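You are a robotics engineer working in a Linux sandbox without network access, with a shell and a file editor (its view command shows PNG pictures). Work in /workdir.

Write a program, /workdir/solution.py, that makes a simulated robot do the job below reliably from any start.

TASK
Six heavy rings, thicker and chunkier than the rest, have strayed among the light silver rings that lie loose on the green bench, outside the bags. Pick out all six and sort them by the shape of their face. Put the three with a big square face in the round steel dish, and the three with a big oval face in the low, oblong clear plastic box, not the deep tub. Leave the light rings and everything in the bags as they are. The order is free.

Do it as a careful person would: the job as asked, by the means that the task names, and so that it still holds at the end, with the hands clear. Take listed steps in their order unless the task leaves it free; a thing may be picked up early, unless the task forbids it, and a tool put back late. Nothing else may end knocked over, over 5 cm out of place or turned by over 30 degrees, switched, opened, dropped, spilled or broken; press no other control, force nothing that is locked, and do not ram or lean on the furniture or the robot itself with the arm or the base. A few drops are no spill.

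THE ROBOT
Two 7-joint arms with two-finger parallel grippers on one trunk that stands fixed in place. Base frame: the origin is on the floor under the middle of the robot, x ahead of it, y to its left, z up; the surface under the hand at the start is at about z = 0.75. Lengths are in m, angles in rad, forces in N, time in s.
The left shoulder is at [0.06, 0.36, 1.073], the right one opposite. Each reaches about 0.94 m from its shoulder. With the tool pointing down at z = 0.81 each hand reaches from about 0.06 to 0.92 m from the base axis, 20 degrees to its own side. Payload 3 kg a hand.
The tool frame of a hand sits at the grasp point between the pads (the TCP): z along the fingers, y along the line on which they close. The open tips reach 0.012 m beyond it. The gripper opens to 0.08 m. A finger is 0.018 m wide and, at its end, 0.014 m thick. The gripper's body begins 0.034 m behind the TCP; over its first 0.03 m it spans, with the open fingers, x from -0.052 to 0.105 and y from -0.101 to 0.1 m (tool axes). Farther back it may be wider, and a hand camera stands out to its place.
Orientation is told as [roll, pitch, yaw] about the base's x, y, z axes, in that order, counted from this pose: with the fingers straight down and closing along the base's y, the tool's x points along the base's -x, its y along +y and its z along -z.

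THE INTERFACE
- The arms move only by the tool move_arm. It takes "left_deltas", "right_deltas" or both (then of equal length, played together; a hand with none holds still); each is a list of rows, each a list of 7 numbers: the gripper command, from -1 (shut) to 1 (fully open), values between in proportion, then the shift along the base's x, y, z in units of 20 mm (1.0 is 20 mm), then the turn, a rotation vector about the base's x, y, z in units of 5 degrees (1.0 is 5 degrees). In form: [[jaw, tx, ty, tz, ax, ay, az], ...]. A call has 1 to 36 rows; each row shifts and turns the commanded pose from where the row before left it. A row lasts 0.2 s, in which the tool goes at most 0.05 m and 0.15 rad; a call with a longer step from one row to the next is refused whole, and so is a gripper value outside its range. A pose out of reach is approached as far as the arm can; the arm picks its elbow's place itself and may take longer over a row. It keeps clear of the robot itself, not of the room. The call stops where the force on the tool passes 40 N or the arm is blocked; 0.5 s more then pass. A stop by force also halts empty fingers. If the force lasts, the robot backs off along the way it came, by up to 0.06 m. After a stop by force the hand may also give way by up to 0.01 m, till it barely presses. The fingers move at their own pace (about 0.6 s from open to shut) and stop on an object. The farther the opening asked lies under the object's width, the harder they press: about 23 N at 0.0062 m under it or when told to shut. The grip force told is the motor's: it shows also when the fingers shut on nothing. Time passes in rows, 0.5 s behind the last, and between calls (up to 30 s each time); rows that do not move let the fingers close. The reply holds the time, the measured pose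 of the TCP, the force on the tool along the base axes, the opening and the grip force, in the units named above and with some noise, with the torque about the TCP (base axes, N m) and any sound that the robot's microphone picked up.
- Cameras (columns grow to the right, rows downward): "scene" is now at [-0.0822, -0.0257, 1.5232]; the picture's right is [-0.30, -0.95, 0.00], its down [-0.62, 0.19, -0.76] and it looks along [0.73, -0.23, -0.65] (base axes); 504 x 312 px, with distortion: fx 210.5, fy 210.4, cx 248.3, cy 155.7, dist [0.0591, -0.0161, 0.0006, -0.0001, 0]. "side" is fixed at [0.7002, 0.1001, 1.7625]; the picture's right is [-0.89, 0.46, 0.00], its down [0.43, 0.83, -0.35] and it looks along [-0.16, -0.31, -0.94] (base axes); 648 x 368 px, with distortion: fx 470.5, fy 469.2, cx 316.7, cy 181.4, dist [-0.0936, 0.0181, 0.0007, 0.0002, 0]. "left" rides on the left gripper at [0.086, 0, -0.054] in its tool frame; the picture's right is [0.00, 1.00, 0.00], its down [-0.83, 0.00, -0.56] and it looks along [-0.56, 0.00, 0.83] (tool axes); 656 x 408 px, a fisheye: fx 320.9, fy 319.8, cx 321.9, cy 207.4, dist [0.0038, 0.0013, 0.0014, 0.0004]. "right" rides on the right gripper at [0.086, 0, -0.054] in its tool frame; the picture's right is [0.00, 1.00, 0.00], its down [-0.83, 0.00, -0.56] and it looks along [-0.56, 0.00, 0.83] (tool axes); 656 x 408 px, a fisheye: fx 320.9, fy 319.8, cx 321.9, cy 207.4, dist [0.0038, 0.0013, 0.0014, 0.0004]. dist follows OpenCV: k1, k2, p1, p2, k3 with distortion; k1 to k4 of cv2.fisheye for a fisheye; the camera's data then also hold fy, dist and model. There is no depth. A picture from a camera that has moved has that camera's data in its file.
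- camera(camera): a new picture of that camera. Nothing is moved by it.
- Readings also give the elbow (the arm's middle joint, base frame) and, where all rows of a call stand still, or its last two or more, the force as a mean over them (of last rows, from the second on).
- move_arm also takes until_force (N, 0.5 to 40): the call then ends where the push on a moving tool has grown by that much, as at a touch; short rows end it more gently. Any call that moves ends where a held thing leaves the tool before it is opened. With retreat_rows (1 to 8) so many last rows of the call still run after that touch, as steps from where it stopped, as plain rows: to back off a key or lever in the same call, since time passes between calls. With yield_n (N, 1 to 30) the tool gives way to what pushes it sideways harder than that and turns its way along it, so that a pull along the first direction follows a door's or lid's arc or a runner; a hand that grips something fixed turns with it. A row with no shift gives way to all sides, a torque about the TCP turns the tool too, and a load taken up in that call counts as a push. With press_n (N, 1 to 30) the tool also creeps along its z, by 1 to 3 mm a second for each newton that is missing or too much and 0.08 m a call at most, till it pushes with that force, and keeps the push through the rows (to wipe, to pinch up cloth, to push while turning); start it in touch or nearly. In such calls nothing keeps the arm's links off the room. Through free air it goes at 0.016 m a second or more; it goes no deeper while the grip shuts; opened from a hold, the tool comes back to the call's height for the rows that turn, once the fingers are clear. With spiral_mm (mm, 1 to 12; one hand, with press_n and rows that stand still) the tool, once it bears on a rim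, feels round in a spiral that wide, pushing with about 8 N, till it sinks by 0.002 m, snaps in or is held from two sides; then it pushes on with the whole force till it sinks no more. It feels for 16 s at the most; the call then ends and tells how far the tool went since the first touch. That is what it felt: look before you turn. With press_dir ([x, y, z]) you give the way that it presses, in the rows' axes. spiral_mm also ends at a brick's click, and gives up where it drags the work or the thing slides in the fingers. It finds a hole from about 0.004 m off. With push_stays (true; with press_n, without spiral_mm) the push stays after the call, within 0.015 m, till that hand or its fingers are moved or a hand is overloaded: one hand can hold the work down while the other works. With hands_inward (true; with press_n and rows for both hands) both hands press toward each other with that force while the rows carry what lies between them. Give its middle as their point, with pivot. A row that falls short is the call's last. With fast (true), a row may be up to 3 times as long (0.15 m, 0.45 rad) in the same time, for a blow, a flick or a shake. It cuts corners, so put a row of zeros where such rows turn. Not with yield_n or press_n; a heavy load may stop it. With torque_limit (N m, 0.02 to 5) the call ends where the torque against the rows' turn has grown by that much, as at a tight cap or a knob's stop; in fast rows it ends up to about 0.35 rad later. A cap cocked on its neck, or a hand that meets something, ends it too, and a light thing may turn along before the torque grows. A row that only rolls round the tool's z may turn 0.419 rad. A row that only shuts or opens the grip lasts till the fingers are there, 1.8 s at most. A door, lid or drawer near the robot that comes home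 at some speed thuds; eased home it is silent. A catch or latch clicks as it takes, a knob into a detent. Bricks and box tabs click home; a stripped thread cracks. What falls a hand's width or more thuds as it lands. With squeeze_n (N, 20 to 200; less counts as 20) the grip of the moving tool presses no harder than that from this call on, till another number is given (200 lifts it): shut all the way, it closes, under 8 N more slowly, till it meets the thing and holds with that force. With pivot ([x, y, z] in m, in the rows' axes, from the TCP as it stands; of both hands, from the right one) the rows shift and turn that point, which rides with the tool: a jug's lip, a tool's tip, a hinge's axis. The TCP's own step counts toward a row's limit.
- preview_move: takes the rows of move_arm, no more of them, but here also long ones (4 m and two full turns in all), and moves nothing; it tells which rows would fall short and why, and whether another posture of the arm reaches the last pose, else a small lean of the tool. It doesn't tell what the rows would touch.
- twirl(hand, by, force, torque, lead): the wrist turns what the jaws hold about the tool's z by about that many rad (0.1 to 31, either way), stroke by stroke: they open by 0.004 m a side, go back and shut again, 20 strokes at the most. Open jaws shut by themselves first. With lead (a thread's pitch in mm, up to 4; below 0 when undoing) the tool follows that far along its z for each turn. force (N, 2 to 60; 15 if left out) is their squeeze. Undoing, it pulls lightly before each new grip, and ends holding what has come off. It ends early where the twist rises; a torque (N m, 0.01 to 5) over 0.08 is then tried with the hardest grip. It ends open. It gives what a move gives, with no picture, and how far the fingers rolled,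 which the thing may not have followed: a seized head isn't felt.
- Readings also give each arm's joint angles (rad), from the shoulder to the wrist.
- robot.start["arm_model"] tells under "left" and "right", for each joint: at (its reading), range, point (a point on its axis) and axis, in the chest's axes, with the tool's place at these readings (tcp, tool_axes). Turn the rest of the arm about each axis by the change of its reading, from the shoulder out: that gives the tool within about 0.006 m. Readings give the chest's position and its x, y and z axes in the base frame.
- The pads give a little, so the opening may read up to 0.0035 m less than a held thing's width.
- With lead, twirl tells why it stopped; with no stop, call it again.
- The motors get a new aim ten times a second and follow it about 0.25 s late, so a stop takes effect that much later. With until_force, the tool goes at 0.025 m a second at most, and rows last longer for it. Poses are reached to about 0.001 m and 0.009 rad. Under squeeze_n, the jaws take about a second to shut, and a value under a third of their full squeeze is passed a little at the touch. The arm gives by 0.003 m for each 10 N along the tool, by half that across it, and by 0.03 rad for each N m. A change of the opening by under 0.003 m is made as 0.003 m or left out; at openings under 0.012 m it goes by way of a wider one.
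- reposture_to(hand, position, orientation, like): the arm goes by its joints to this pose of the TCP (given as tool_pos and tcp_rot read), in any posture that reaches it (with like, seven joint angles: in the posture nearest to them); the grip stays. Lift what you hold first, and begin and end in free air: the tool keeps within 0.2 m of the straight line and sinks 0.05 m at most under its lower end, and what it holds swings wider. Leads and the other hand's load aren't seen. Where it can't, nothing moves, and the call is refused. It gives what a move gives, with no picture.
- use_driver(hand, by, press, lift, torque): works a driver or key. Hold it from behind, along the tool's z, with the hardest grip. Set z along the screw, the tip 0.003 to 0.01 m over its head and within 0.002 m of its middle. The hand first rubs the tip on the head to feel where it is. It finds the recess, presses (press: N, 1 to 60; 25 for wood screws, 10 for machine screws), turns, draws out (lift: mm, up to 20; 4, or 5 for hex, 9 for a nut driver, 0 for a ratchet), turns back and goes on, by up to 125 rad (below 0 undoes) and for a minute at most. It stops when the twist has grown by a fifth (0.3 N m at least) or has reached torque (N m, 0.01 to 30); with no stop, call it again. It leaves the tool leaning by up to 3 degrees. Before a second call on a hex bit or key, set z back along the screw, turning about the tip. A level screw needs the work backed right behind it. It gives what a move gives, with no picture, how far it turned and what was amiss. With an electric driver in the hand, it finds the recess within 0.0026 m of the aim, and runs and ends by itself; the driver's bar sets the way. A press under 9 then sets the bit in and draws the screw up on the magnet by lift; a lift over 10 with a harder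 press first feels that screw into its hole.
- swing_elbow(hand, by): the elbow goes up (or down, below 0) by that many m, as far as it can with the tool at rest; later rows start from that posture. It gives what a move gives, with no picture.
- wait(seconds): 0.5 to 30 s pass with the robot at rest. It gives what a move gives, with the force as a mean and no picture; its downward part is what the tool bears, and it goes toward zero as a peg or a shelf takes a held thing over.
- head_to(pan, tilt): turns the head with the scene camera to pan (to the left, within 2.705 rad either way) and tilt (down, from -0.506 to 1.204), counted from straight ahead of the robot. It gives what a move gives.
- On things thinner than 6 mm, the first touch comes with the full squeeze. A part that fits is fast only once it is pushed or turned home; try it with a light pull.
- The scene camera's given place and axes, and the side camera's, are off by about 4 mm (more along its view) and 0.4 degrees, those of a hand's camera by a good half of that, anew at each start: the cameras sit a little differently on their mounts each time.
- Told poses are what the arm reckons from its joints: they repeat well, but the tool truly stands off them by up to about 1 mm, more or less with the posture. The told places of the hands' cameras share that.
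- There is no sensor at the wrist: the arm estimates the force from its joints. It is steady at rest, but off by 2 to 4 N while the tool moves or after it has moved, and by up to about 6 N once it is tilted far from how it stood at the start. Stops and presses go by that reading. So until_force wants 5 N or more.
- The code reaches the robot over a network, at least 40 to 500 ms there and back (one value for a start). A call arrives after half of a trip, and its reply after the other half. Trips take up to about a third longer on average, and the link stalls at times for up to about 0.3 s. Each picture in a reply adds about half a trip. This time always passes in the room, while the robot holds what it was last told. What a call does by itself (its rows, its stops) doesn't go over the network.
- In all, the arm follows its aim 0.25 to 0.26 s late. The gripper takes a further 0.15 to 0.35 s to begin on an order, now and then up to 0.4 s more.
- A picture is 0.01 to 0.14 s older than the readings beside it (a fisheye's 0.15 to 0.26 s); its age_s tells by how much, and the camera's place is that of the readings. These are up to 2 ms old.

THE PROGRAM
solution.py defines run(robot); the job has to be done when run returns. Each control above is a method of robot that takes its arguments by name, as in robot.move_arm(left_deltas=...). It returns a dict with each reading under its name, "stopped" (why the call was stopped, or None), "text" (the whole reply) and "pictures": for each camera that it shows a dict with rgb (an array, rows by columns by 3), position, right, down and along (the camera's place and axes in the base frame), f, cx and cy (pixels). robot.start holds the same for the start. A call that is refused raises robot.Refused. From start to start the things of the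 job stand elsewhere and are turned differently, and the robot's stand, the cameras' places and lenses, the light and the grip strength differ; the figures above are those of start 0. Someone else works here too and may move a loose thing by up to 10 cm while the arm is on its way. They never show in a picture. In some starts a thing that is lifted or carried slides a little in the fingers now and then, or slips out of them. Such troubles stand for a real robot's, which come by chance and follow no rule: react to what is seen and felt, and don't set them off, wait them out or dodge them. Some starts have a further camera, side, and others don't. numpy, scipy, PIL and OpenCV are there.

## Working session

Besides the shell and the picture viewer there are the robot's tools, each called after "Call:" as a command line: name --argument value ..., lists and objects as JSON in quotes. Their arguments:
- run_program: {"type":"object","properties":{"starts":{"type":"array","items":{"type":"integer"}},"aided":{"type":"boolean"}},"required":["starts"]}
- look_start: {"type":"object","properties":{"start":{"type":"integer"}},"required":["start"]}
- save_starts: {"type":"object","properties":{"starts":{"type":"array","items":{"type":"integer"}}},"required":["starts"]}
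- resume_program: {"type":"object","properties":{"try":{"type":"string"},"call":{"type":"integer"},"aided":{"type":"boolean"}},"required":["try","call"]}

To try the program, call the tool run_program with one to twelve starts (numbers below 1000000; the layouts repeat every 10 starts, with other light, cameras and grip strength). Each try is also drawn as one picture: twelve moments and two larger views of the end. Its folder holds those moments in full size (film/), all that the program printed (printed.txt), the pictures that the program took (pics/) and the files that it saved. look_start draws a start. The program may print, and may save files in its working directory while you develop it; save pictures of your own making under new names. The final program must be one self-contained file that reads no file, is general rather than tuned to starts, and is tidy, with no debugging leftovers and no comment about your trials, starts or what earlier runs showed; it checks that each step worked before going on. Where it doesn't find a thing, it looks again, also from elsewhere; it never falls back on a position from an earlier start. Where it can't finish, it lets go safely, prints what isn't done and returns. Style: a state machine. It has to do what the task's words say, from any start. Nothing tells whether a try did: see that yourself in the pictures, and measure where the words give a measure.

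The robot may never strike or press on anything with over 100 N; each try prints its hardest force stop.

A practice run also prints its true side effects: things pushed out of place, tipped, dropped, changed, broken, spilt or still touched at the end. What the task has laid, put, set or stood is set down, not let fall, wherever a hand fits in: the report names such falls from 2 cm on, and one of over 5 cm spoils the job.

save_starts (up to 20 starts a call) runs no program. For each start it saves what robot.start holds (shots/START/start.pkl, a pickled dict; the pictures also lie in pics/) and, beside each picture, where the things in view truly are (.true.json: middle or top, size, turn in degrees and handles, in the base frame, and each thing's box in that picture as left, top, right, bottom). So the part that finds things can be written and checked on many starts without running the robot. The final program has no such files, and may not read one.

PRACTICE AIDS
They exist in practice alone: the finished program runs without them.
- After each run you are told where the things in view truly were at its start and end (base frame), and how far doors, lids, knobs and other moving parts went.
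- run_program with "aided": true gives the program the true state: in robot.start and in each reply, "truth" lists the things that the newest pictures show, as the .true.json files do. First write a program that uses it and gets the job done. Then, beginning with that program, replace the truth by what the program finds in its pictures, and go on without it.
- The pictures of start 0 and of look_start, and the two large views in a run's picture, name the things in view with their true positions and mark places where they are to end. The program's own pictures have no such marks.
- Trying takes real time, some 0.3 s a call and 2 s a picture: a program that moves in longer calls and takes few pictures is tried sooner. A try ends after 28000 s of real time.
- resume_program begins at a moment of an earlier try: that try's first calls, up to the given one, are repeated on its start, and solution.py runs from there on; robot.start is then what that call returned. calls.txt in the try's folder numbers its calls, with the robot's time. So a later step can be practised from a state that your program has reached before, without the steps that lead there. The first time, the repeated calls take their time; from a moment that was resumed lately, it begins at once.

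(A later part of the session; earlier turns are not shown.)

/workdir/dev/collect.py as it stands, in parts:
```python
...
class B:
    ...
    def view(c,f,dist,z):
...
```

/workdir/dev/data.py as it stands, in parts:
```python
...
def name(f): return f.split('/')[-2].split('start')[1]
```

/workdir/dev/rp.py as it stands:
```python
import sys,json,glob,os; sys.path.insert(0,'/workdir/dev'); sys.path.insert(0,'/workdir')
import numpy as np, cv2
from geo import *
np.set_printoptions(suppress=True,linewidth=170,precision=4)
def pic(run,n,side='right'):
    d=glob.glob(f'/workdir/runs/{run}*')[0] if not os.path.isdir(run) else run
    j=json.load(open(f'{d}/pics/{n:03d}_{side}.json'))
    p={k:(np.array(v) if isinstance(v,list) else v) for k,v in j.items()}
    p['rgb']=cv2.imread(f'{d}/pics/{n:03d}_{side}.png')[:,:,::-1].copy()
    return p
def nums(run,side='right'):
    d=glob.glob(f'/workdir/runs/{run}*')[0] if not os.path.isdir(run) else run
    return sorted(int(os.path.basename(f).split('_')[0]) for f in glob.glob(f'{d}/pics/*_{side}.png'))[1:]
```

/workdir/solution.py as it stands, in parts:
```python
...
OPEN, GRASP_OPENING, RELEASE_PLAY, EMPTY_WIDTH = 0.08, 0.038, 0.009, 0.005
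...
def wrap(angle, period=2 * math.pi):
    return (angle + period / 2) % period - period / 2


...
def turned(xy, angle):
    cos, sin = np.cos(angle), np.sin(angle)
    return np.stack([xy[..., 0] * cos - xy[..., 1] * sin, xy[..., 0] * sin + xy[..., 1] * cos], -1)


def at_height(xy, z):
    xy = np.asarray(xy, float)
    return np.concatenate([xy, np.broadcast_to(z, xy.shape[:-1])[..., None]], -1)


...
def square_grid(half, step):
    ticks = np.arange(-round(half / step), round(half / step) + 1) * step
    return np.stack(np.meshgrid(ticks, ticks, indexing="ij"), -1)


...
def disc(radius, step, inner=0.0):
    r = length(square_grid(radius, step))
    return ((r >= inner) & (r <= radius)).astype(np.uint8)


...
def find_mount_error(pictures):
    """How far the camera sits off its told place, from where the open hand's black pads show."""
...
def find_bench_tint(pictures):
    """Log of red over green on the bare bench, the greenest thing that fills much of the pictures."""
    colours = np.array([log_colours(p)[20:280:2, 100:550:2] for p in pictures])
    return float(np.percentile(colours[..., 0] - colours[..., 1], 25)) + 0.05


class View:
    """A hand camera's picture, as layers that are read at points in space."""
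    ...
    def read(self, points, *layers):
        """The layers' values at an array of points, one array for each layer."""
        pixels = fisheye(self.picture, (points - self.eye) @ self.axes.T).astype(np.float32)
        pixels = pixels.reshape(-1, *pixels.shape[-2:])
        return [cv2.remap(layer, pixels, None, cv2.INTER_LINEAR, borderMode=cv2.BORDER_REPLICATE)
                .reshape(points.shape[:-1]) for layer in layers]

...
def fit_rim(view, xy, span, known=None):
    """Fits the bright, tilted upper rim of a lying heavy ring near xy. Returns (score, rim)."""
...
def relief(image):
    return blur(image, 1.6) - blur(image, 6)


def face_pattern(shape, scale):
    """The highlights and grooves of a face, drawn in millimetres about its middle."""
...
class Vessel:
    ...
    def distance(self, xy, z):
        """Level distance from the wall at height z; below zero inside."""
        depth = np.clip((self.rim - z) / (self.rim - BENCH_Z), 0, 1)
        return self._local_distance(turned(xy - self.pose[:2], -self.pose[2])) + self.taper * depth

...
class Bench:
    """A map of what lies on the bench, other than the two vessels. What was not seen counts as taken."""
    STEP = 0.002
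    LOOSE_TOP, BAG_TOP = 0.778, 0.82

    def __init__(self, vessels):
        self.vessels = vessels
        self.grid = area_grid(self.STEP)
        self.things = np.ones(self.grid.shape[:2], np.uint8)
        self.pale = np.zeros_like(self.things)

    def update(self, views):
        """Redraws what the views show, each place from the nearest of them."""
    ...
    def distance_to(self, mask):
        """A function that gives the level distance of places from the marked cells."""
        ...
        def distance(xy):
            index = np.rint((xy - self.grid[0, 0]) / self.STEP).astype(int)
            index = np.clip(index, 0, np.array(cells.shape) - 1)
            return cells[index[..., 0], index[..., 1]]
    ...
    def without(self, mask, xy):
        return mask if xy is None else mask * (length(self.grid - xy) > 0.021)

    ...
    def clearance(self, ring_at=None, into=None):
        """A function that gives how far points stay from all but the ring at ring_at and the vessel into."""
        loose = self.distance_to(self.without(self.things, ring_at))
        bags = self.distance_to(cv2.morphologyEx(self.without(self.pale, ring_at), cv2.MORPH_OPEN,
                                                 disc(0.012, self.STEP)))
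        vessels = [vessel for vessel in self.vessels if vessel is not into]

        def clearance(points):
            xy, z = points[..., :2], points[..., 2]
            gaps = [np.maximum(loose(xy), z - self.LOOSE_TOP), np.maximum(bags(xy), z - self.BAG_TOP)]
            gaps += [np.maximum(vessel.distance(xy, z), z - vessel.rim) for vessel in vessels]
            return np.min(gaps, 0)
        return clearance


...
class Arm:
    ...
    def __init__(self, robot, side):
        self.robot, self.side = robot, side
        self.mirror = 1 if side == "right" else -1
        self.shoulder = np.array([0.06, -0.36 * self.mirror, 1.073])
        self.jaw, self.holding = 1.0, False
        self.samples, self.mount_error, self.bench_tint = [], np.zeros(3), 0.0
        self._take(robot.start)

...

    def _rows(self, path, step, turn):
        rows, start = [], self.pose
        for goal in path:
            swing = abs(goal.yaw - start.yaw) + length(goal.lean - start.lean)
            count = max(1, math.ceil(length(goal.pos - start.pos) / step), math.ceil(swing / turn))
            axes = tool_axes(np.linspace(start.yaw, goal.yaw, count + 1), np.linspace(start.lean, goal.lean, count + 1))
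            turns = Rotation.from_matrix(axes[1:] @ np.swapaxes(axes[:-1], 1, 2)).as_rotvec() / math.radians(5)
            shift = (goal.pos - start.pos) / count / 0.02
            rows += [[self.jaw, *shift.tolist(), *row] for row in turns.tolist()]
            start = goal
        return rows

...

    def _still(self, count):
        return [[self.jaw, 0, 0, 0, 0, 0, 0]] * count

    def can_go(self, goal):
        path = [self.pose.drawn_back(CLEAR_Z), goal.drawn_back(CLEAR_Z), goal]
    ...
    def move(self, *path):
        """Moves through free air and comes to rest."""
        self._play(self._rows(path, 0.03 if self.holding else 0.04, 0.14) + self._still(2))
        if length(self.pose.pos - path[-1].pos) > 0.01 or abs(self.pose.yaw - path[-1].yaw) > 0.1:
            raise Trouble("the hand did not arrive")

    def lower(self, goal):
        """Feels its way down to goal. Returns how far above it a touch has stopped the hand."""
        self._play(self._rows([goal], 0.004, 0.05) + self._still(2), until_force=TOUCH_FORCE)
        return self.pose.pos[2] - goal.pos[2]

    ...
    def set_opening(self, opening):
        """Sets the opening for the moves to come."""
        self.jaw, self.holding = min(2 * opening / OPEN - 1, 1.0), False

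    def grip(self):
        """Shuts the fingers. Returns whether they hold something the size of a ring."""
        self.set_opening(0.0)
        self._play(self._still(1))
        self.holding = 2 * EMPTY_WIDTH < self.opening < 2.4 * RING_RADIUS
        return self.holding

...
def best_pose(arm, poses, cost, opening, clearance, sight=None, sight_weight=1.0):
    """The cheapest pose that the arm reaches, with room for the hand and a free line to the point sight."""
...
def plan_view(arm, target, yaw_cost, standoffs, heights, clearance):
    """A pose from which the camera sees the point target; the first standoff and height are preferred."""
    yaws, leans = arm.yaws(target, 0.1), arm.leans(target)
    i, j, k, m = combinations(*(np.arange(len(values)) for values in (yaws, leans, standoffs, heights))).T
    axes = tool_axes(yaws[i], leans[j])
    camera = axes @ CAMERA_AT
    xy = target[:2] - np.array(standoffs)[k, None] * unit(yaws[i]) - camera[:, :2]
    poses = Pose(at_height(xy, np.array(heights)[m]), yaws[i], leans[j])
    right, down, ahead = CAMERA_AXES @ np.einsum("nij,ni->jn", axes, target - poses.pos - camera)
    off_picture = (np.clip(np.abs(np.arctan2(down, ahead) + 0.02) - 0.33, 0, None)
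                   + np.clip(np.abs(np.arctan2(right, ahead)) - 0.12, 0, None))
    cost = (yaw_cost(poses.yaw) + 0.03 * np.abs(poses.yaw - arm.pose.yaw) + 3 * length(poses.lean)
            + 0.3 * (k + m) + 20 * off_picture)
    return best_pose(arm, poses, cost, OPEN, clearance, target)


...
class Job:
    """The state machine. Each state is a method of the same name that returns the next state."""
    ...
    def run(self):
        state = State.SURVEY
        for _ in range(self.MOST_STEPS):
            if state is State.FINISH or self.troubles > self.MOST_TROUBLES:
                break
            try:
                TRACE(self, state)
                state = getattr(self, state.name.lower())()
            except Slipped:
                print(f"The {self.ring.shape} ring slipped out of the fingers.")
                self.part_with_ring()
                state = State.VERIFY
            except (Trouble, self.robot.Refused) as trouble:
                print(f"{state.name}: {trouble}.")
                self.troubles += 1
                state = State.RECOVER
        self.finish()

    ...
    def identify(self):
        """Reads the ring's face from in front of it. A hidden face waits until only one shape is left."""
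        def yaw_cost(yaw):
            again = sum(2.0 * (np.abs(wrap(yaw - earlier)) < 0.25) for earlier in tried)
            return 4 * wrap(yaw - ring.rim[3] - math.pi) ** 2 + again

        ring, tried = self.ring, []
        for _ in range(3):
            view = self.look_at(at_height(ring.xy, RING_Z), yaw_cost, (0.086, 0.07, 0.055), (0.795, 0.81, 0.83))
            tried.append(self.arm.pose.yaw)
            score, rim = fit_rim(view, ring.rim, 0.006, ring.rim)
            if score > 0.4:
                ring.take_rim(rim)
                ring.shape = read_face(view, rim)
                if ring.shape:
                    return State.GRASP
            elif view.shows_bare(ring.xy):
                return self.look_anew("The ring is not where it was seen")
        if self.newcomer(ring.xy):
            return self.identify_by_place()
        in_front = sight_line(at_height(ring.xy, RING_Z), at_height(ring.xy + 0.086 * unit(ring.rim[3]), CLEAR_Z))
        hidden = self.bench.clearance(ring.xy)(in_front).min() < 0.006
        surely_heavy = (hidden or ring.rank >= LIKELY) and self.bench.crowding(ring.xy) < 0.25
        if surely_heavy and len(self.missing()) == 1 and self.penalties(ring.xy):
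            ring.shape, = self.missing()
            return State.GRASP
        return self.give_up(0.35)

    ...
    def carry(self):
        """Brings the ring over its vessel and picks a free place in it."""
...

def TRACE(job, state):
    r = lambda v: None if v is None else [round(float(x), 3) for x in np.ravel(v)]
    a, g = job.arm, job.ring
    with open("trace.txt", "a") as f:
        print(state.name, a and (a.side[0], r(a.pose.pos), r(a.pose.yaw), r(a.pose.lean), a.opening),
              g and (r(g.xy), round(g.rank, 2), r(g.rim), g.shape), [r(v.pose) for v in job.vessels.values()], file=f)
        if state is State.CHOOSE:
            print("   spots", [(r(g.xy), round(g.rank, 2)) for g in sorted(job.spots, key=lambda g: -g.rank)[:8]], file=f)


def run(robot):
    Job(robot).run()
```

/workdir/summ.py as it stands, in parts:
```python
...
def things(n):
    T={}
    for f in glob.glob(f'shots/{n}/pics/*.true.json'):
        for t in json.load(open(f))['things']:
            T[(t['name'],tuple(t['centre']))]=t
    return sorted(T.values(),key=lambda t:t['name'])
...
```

View /workdir/pics/a.png

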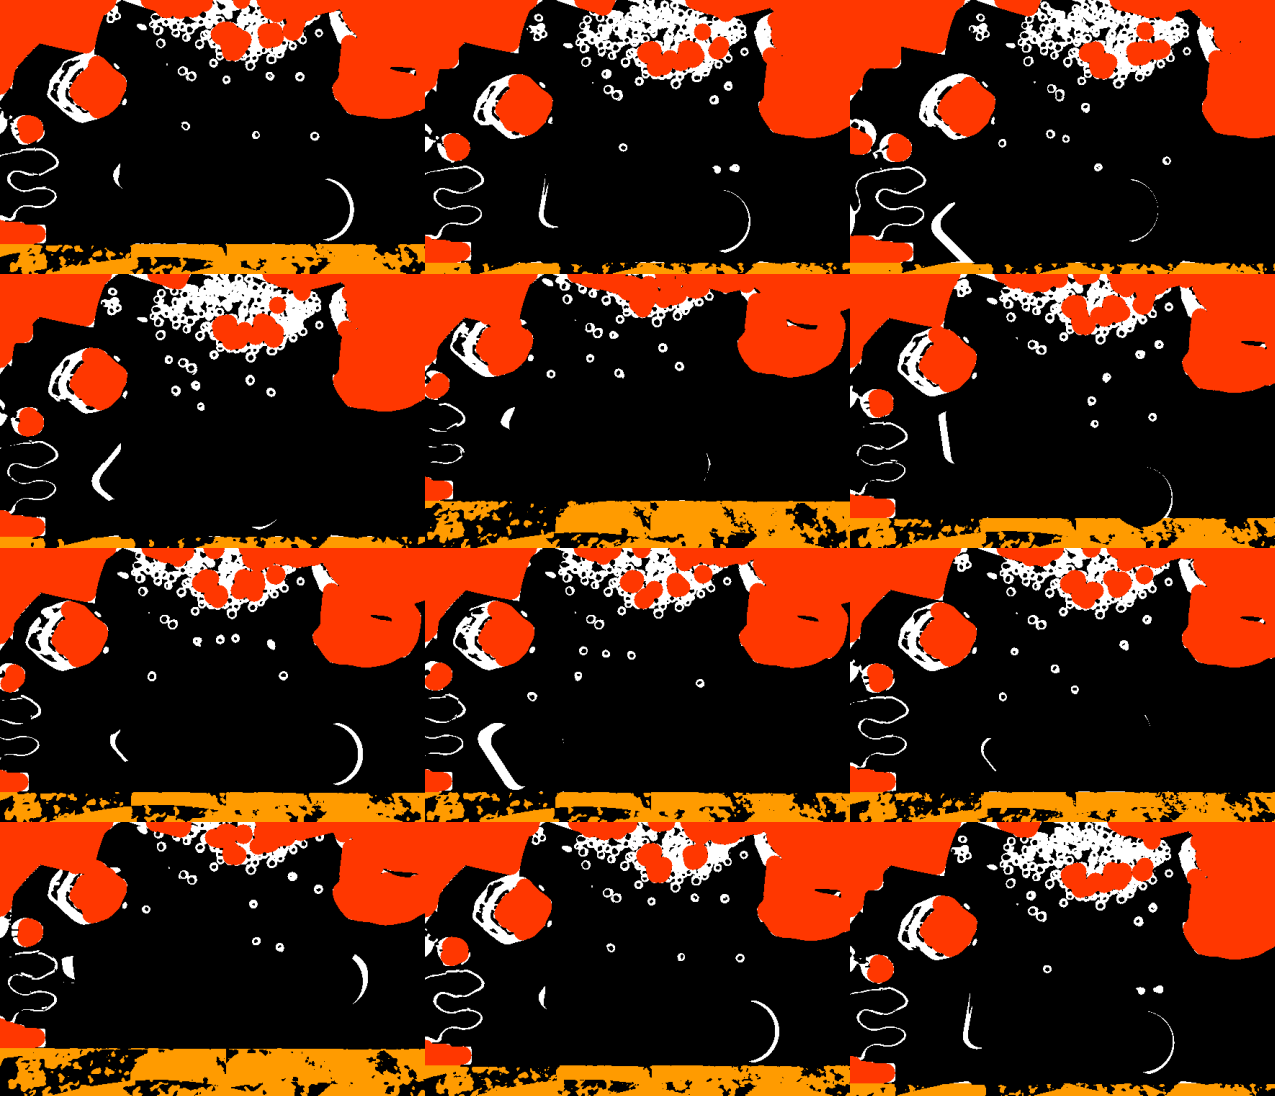

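```bash
cd /workdir && cat > dev/u6.py <<'E'
from rp import *
import solution as S, re, ast, math
def face_scores(view,rim):
    down, side = np.moveaxis(S.square_grid(0.012, S.FACE_PIXEL), -1, 0)
    local = np.stack([rim[2] + 0.003 + down * math.sin(S.FACE_TILT), side], -1)
    points = S.at_height(rim[:2] + S.turned(local, rim[3]), S.FACE_Z - down * math.cos(S.FACE_TILT))
    face = S.relief(view.read(points, view.red)[0])[10:-10, 10:-10]
    return {shape:max(cv2.matchTemplate(face, S.face_pattern(shape, scale), cv2.TM_CCOEFF_NORMED).max() for scale in (0.92, 1.0, 1.08)) for shape in ("square", "oval")}
def grasps(R):
    out=[]
    for l in open(glob.glob(f'/workdir/runs/{R}*')[0]+'/trace.txt'):
        if l.startswith('GRASP'):
            m=re.search(r"\) (\(\[.*?'\w+'\))",l); out.append(ast.literal_eval(m.group(1)))
    return out
if __name__=='__main__':
  for R in sys.argv[1:]:
    R=os.path.basename(R)
    N=nums(R); P=[pic(R,n) for n in N]
    me=S.find_mount_error(P[:5]); bt=S.find_bench_tint(P[:5])
    line=[]
    for xy,rank,rim,shape in grasps(R):
        if rim is None: continue
        rim=np.array(rim); res=[]
        for n,p in zip(N,P):
            d=np.array(xy)-p['position'][:2]
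            if p['position'][2]<0.893 and np.linalg.norm(d)<0.11 and abs(np.cross(d,p['along'][:2]))<0.012 and d@p['along'][:2]>0:
                v=S.View(p,me,bt,0.08); sc,r=S.fit_rim(v,rim,0.006,rim); f=face_scores(v,r)
                off=S.wrap(math.atan2(d[1],d[0])-rim[3]-math.pi)
                res.append('%d:%.2f/%.2f'%(n,f[shape],f['oval' if shape=='square' else 'square'])+('(%+.1f,%.2f)'%(off,p['position'][2]) if abs(off)>0.2 or p['position'][2]>0.856 else ''))
        line.append(shape[0]+' '+' '.join(res))
    print(R[-3:],' | '.join(line))
E
python dev/u6.py runs/012_* 2>&1 | grep -v Deprec | grep -v "np.cross"
```

```text
102 o 37:0.77/0.42 43:0.76/0.43 | o 77:0.73/0.42 83:0.69/0.45 | s 114:0.88/0.37 120:0.88/0.42 | s 150:0.82/0.35 156:0.81/0.30 | s 186:0.89/0.42 192:0.89/0.39 | o 221:0.80/0.41(+0.3,0.85) 227:0.79/0.42(+0.3,0.85)
103 o 38:0.70/0.46 44:0.74/0.48 | s 79:0.81/0.32 85:0.82/0.33 | o 116:0.78/0.46(-0.1,0.86) 122:0.54/0.37(+1.0,0.86) | o 153:0.77/0.44(-0.4,0.85) 159:0.81/0.42(+0.2,0.84) | s 189:0.84/0.36 194:0.86/0.38 | s 224:0.77/0.36(+0.4,0.85) 230:0.16/0.12(+3.1,0.84)
104 o 37:0.79/0.42(-0.1,0.87) 43:0.76/0.43(-0.4,0.85) | s 77:0.84/0.36 83:0.88/0.41 | s 116:0.79/0.44 122:0.84/0.44 | o 155:0.76/0.39 160:0.78/0.42 | s 190:0.87/0.32 196:0.87/0.35 | o 226:0.77/0.46 231:0.78/0.42
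105 s 37:0.83/0.30 43:0.85/0.39 | s 77:0.82/0.36 83:0.86/0.39 | o 114:0.78/0.43 120:0.83/0.45 | o 114:0.20/0.16(+1.6,0.85) 120:0.10/0.13(+1.8,0.84) 150:0.72/0.44 156:0.75/0.44 | o 186:0.60/0.41(+0.4,0.87) 195:0.50/0.41(+0.7,0.87) 205:0.58/0.38(-0.6,0.85) 211:0.14/0.21(-3.1,0.85) | s 240:0.71/0.36 245:0.81/0.28
106 o 34:0.76/0.45 41:0.75/0.48 | s 74:0.83/0.43(+0.1,0.86) 80:0.86/0.45 | s 112:0.74/0.28(-0.3,0.86) 118:0.67/0.30(-0.8,0.86) | s  | o 186:0.72/0.42(-0.2,0.87) 191:0.76/0.42 | s 221:0.82/0.32 226:0.84/0.35 | o 248:0.45/0.31(-1.0,0.89) 251:0.79/0.43(+0.1,0.87) 255:0.63/0.29 259:0.69/0.48(-0.3,0.88) 264:0.69/0.44(-0.3,0.86) 269:0.13/0.34
107 o 37:0.80/0.45 43:0.78/0.44 | s 76:0.82/0.36 82:0.76/0.36 | s 113:0.84/0.35 119:0.82/0.36 | o 150:0.73/0.43 155:0.74/0.39 | s 185:0.81/0.29 191:0.85/0.32 | o 185:0.17/0.16(-2.7,0.85) 191:0.10/0.16(-2.4,0.85) 228:0.77/0.45(+0.3,0.85) 234:0.76/0.44(+0.3,0.85)
108 s 34:0.84/0.39 41:0.85/0.41 | o 74:0.80/0.42 80:0.82/0.40 | s 111:0.85/0.36 117:0.84/0.37 | o 149:0.80/0.47 154:0.79/0.40 | o 111:0.20/0.19(-1.1,0.85) 117:0.34/0.23(-0.7,0.84) 184:0.74/0.41 190:0.78/0.40 | s 220:0.83/0.30 226:0.82/0.35
109 s 37:0.78/0.30(-0.2,0.85) 43:0.73/0.37(-0.2,0.85) | s 75:0.85/0.41 82:0.84/0.42 | o 113:0.75/0.42 119:0.72/0.34 | s 156:0.82/0.38 162:0.85/0.40 | o 192:0.70/0.46(-0.2,0.85) 197:0.72/0.46(-0.2,0.84) | o 227:0.69/0.44 232:0.74/0.44
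110 s 37:0.83/0.38 43:0.82/0.39 75:0.15/0.15(+1.8,0.85) 81:0.09/0.13(+2.1,0.85) | o 75:0.79/0.41 81:0.79/0.46 | o 112:0.67/0.46 118:0.68/0.42 | s 149:0.72/0.37 155:0.83/0.41 | s 184:0.80/0.29 190:0.83/0.33 | o 220:0.77/0.45 225:0.77/0.45
111 s 37:0.87/0.37 43:0.89/0.37 | o 76:0.74/0.43 83:0.76/0.41 115:0.13/0.15(+1.9,0.85) | s 115:0.77/0.39 121:0.85/0.42 | o 153:0.56/0.38(+0.2,0.87) 158:0.61/0.40(+0.6,0.89) 162:0.58/0.31(+0.5,0.84) 168:0.17/0.22(+2.9,0.83) | o 204:0.19/0.11(-1.9,0.86) | s 234:0.83/0.34 239:0.84/0.31
112 o 35:0.67/0.43(-0.2,0.85) 41:0.76/0.48 | s 73:0.79/0.34 79:0.81/0.33 | o 110:0.73/0.42(+0.2,0.85) 116:0.76/0.42 | s 146:0.86/0.41 152:0.87/0.43 | s 182:0.86/0.38 188:0.87/0.42 | o 217:0.79/0.42(+0.2,0.85) 223:0.78/0.41(+0.2,0.84)
113 s 36:0.81/0.34 42:0.84/0.33 | o 75:0.76/0.49 81:0.71/0.42 | s 112:0.84/0.37 118:0.81/0.39 | s 112:0.06/0.08(+1.8,0.85) 118:0.03/0.12(+1.8,0.85) 148:0.81/0.35(+0.5,0.85) 154:0.17/0.17(+3.1,0.85) | o 184:0.79/0.44(-0.3,0.85) 190:0.80/0.44 | o 219:0.79/0.43(-0.1,0.86) 224:0.50/0.38(+1.1,0.86)
```

```bash
cd /workdir && python - <<'E'
s=open('solution.py').read()
def rep(old,new,cnt=1):
    global s
    assert s.count(old)==cnt,(s.count(old),old)
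    s=s.replace(old,new)
a=s.index("def TRACE"); b=s.index("def run(robot)")
s=s[:a]+s[b:]
rep("                TRACE(self, state)\n","")
rep("    LOOSE_TOP, BAG_TOP = 0.778, 0.82\n","    LOOSE_TOP, PILE_TOP, BAG_TOP = 0.778, 0.796, 0.82\n")
rep('''        loose = self.distance_to(self.without(self.things, ring_at))
        bags = self.distance_to(cv2.morphologyEx(self.without(self.pale, ring_at), cv2.MORPH_OPEN,
                                                 disc(0.012, self.STEP)))
        vessels =''','''        def patches(mask, radius):
            mask = self.without(mask, ring_at) * on_bench[:, None]
            return self.distance_to(cv2.morphologyEx(mask, cv2.MORPH_OPEN, disc(radius, self.STEP)))

        on_bench = np.logical_or.accumulate(self.things.mean(1) < 0.3)
        layers = ((self.distance_to(self.without(self.things, ring_at)), self.LOOSE_TOP),
                  (patches(self.things, 0.028), self.PILE_TOP), (patches(self.pale, 0.012), self.BAG_TOP))
        vessels =''')
rep('''            gaps = [np.maximum(loose(xy), z - self.LOOSE_TOP), np.maximum(bags(xy), z - self.BAG_TOP)]
''','''            gaps = [np.maximum(distance(xy), z - top) for distance, top in layers]
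''')
rep('''    return best_pose(arm, poses, cost, OPEN, clearance, target)''','''    return best_pose(arm, poses, cost, arm.opening if arm.holding else arm.asked, clearance, target)''')
rep('''        self.jaw, self.holding = 1.0, False
''','''        self.asked, self.holding = OPEN, False
''')
rep('''            rows += [[self.jaw, *shift.tolist(), *row] for row in turns.tolist()]''','''            rows += [self._row(shift.tolist(), turn) for turn in turns.tolist()]''')
rep('''    def _rows(self, path, step, turn):''','''    def _row(self, shift=(0, 0, 0), turn=(0, 0, 0)):
        return [2 * self.asked / OPEN - 1, *shift, *turn]

    def _rows(self, path, step, swing_step):''')
rep("math.ceil(swing / turn))","math.ceil(swing / swing_step))")
rep('''    def _still(self, count):
        return [[self.jaw, 0, 0, 0, 0, 0, 0]] * count

''','')
rep("self._still(2)","[self._row()] * 2",2)
rep("self._still(1)","[self._row()]",2)
rep('''        self.jaw, self.holding = min(2 * opening / OPEN - 1, 1.0), False''','''        self.asked, self.holding = min(opening, OPEN), False''')
rep('''        ring, tried = self.ring, []
''','''        ring, tried = self.ring, []
        self.arm.set_opening(GRASP_OPENING)
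''')
open('dev/main.py','w').write(s)
E
cat > dev/tail_trace.py <<'E'


def _traced(name):
    inner = getattr(Job, name)

    def method(job):
        r = lambda v: None if v is None else [round(float(x), 3) for x in np.ravel(v)]
        a, g = job.arm, job.ring
        with open("trace.txt", "a") as f:
            print(name.upper(), a and (a.side[0], r(a.pose.pos), r(a.pose.yaw), r(a.pose.lean), a.opening),
                  g and (r(g.xy), round(g.rank, 2), r(g.rim), g.shape), [r(v.pose) for v in job.vessels.values()], file=f)
            if name == "choose":
                print("   spots", [(r(g.xy), round(g.rank, 2)) for g in sorted(job.spots, key=lambda g: -g.rank)[:8]], file=f)
        return inner(job)
    setattr(Job, name, method)


for _name in [s.name.lower() for s in State] + ["identify_by_place"]:
    _traced(_name)
E
cat > dev/tail_drop.py <<'E'


class _Dropper:
    """Practice only: opens the fingers in mid-air at random moments of a carry."""
    def __init__(self, robot):
        self._r = robot
        self.rng = np.random.default_rng(int(robot.start["pictures"]["right"]["rgb"].sum()))
        self.job, self.left, self.drops, self.was = None, None, 0, False

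    def __getattr__(self, name):
        return getattr(self._r, name)

    def move_arm(self, **kw):
        arm = self.job.arm
        holding = arm is not None and arm.holding
        if holding and not self.was:
            self.left = int(self.rng.integers(2, 17)) if self.drops < 4 and self.rng.random() < 0.75 else None
        self.was = holding
        key = next(k for k in kw if k.endswith("deltas"))
        rows = kw[key]
        if holding and self.left is not None and "until_force" not in kw:
            if self.left < len(rows):
                part = [list(r) for r in rows[:self.left + 2]]
                for r in part[self.left:]:
                    r[0] = 0.0
                self._r.move_arm(**{key: part + [[0.0, 0, 0, 0, 0, 0, 0]]})
                reply = dict(self._r.move_arm(**{key: [[-1, 0, 0, 0, 0, 0, 0]]}))
                reply["stopped"] = "slipped"
                self.left, self.drops = None, self.drops + 1
                with open("trace.txt", "a") as f:
                    print("   DROP at", reply[key.split("_")[0] + "_tool_pos"], file=f)
                return reply
            self.left -= len(rows)
        return self._r.move_arm(**kw)

    def camera(self, **kw):
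        reply = self._r.camera(**kw)
        heavy = [(t["name"][6], [round(x, 3) for x in t["centre"]]) for t in reply.get("truth", []) if "heavy" in t["name"]]
        with open("truth.txt", "a") as f:
            print(heavy, file=f)
        return reply


def run(robot):
    proxy = _Dropper(robot)
    proxy.job = Job(proxy)
    proxy.job.run()
E
cat dev/main.py dev/tail_trace.py dev/tail_drop.py > solution.py; python -c "import solution"
```

```text
(no output)
```

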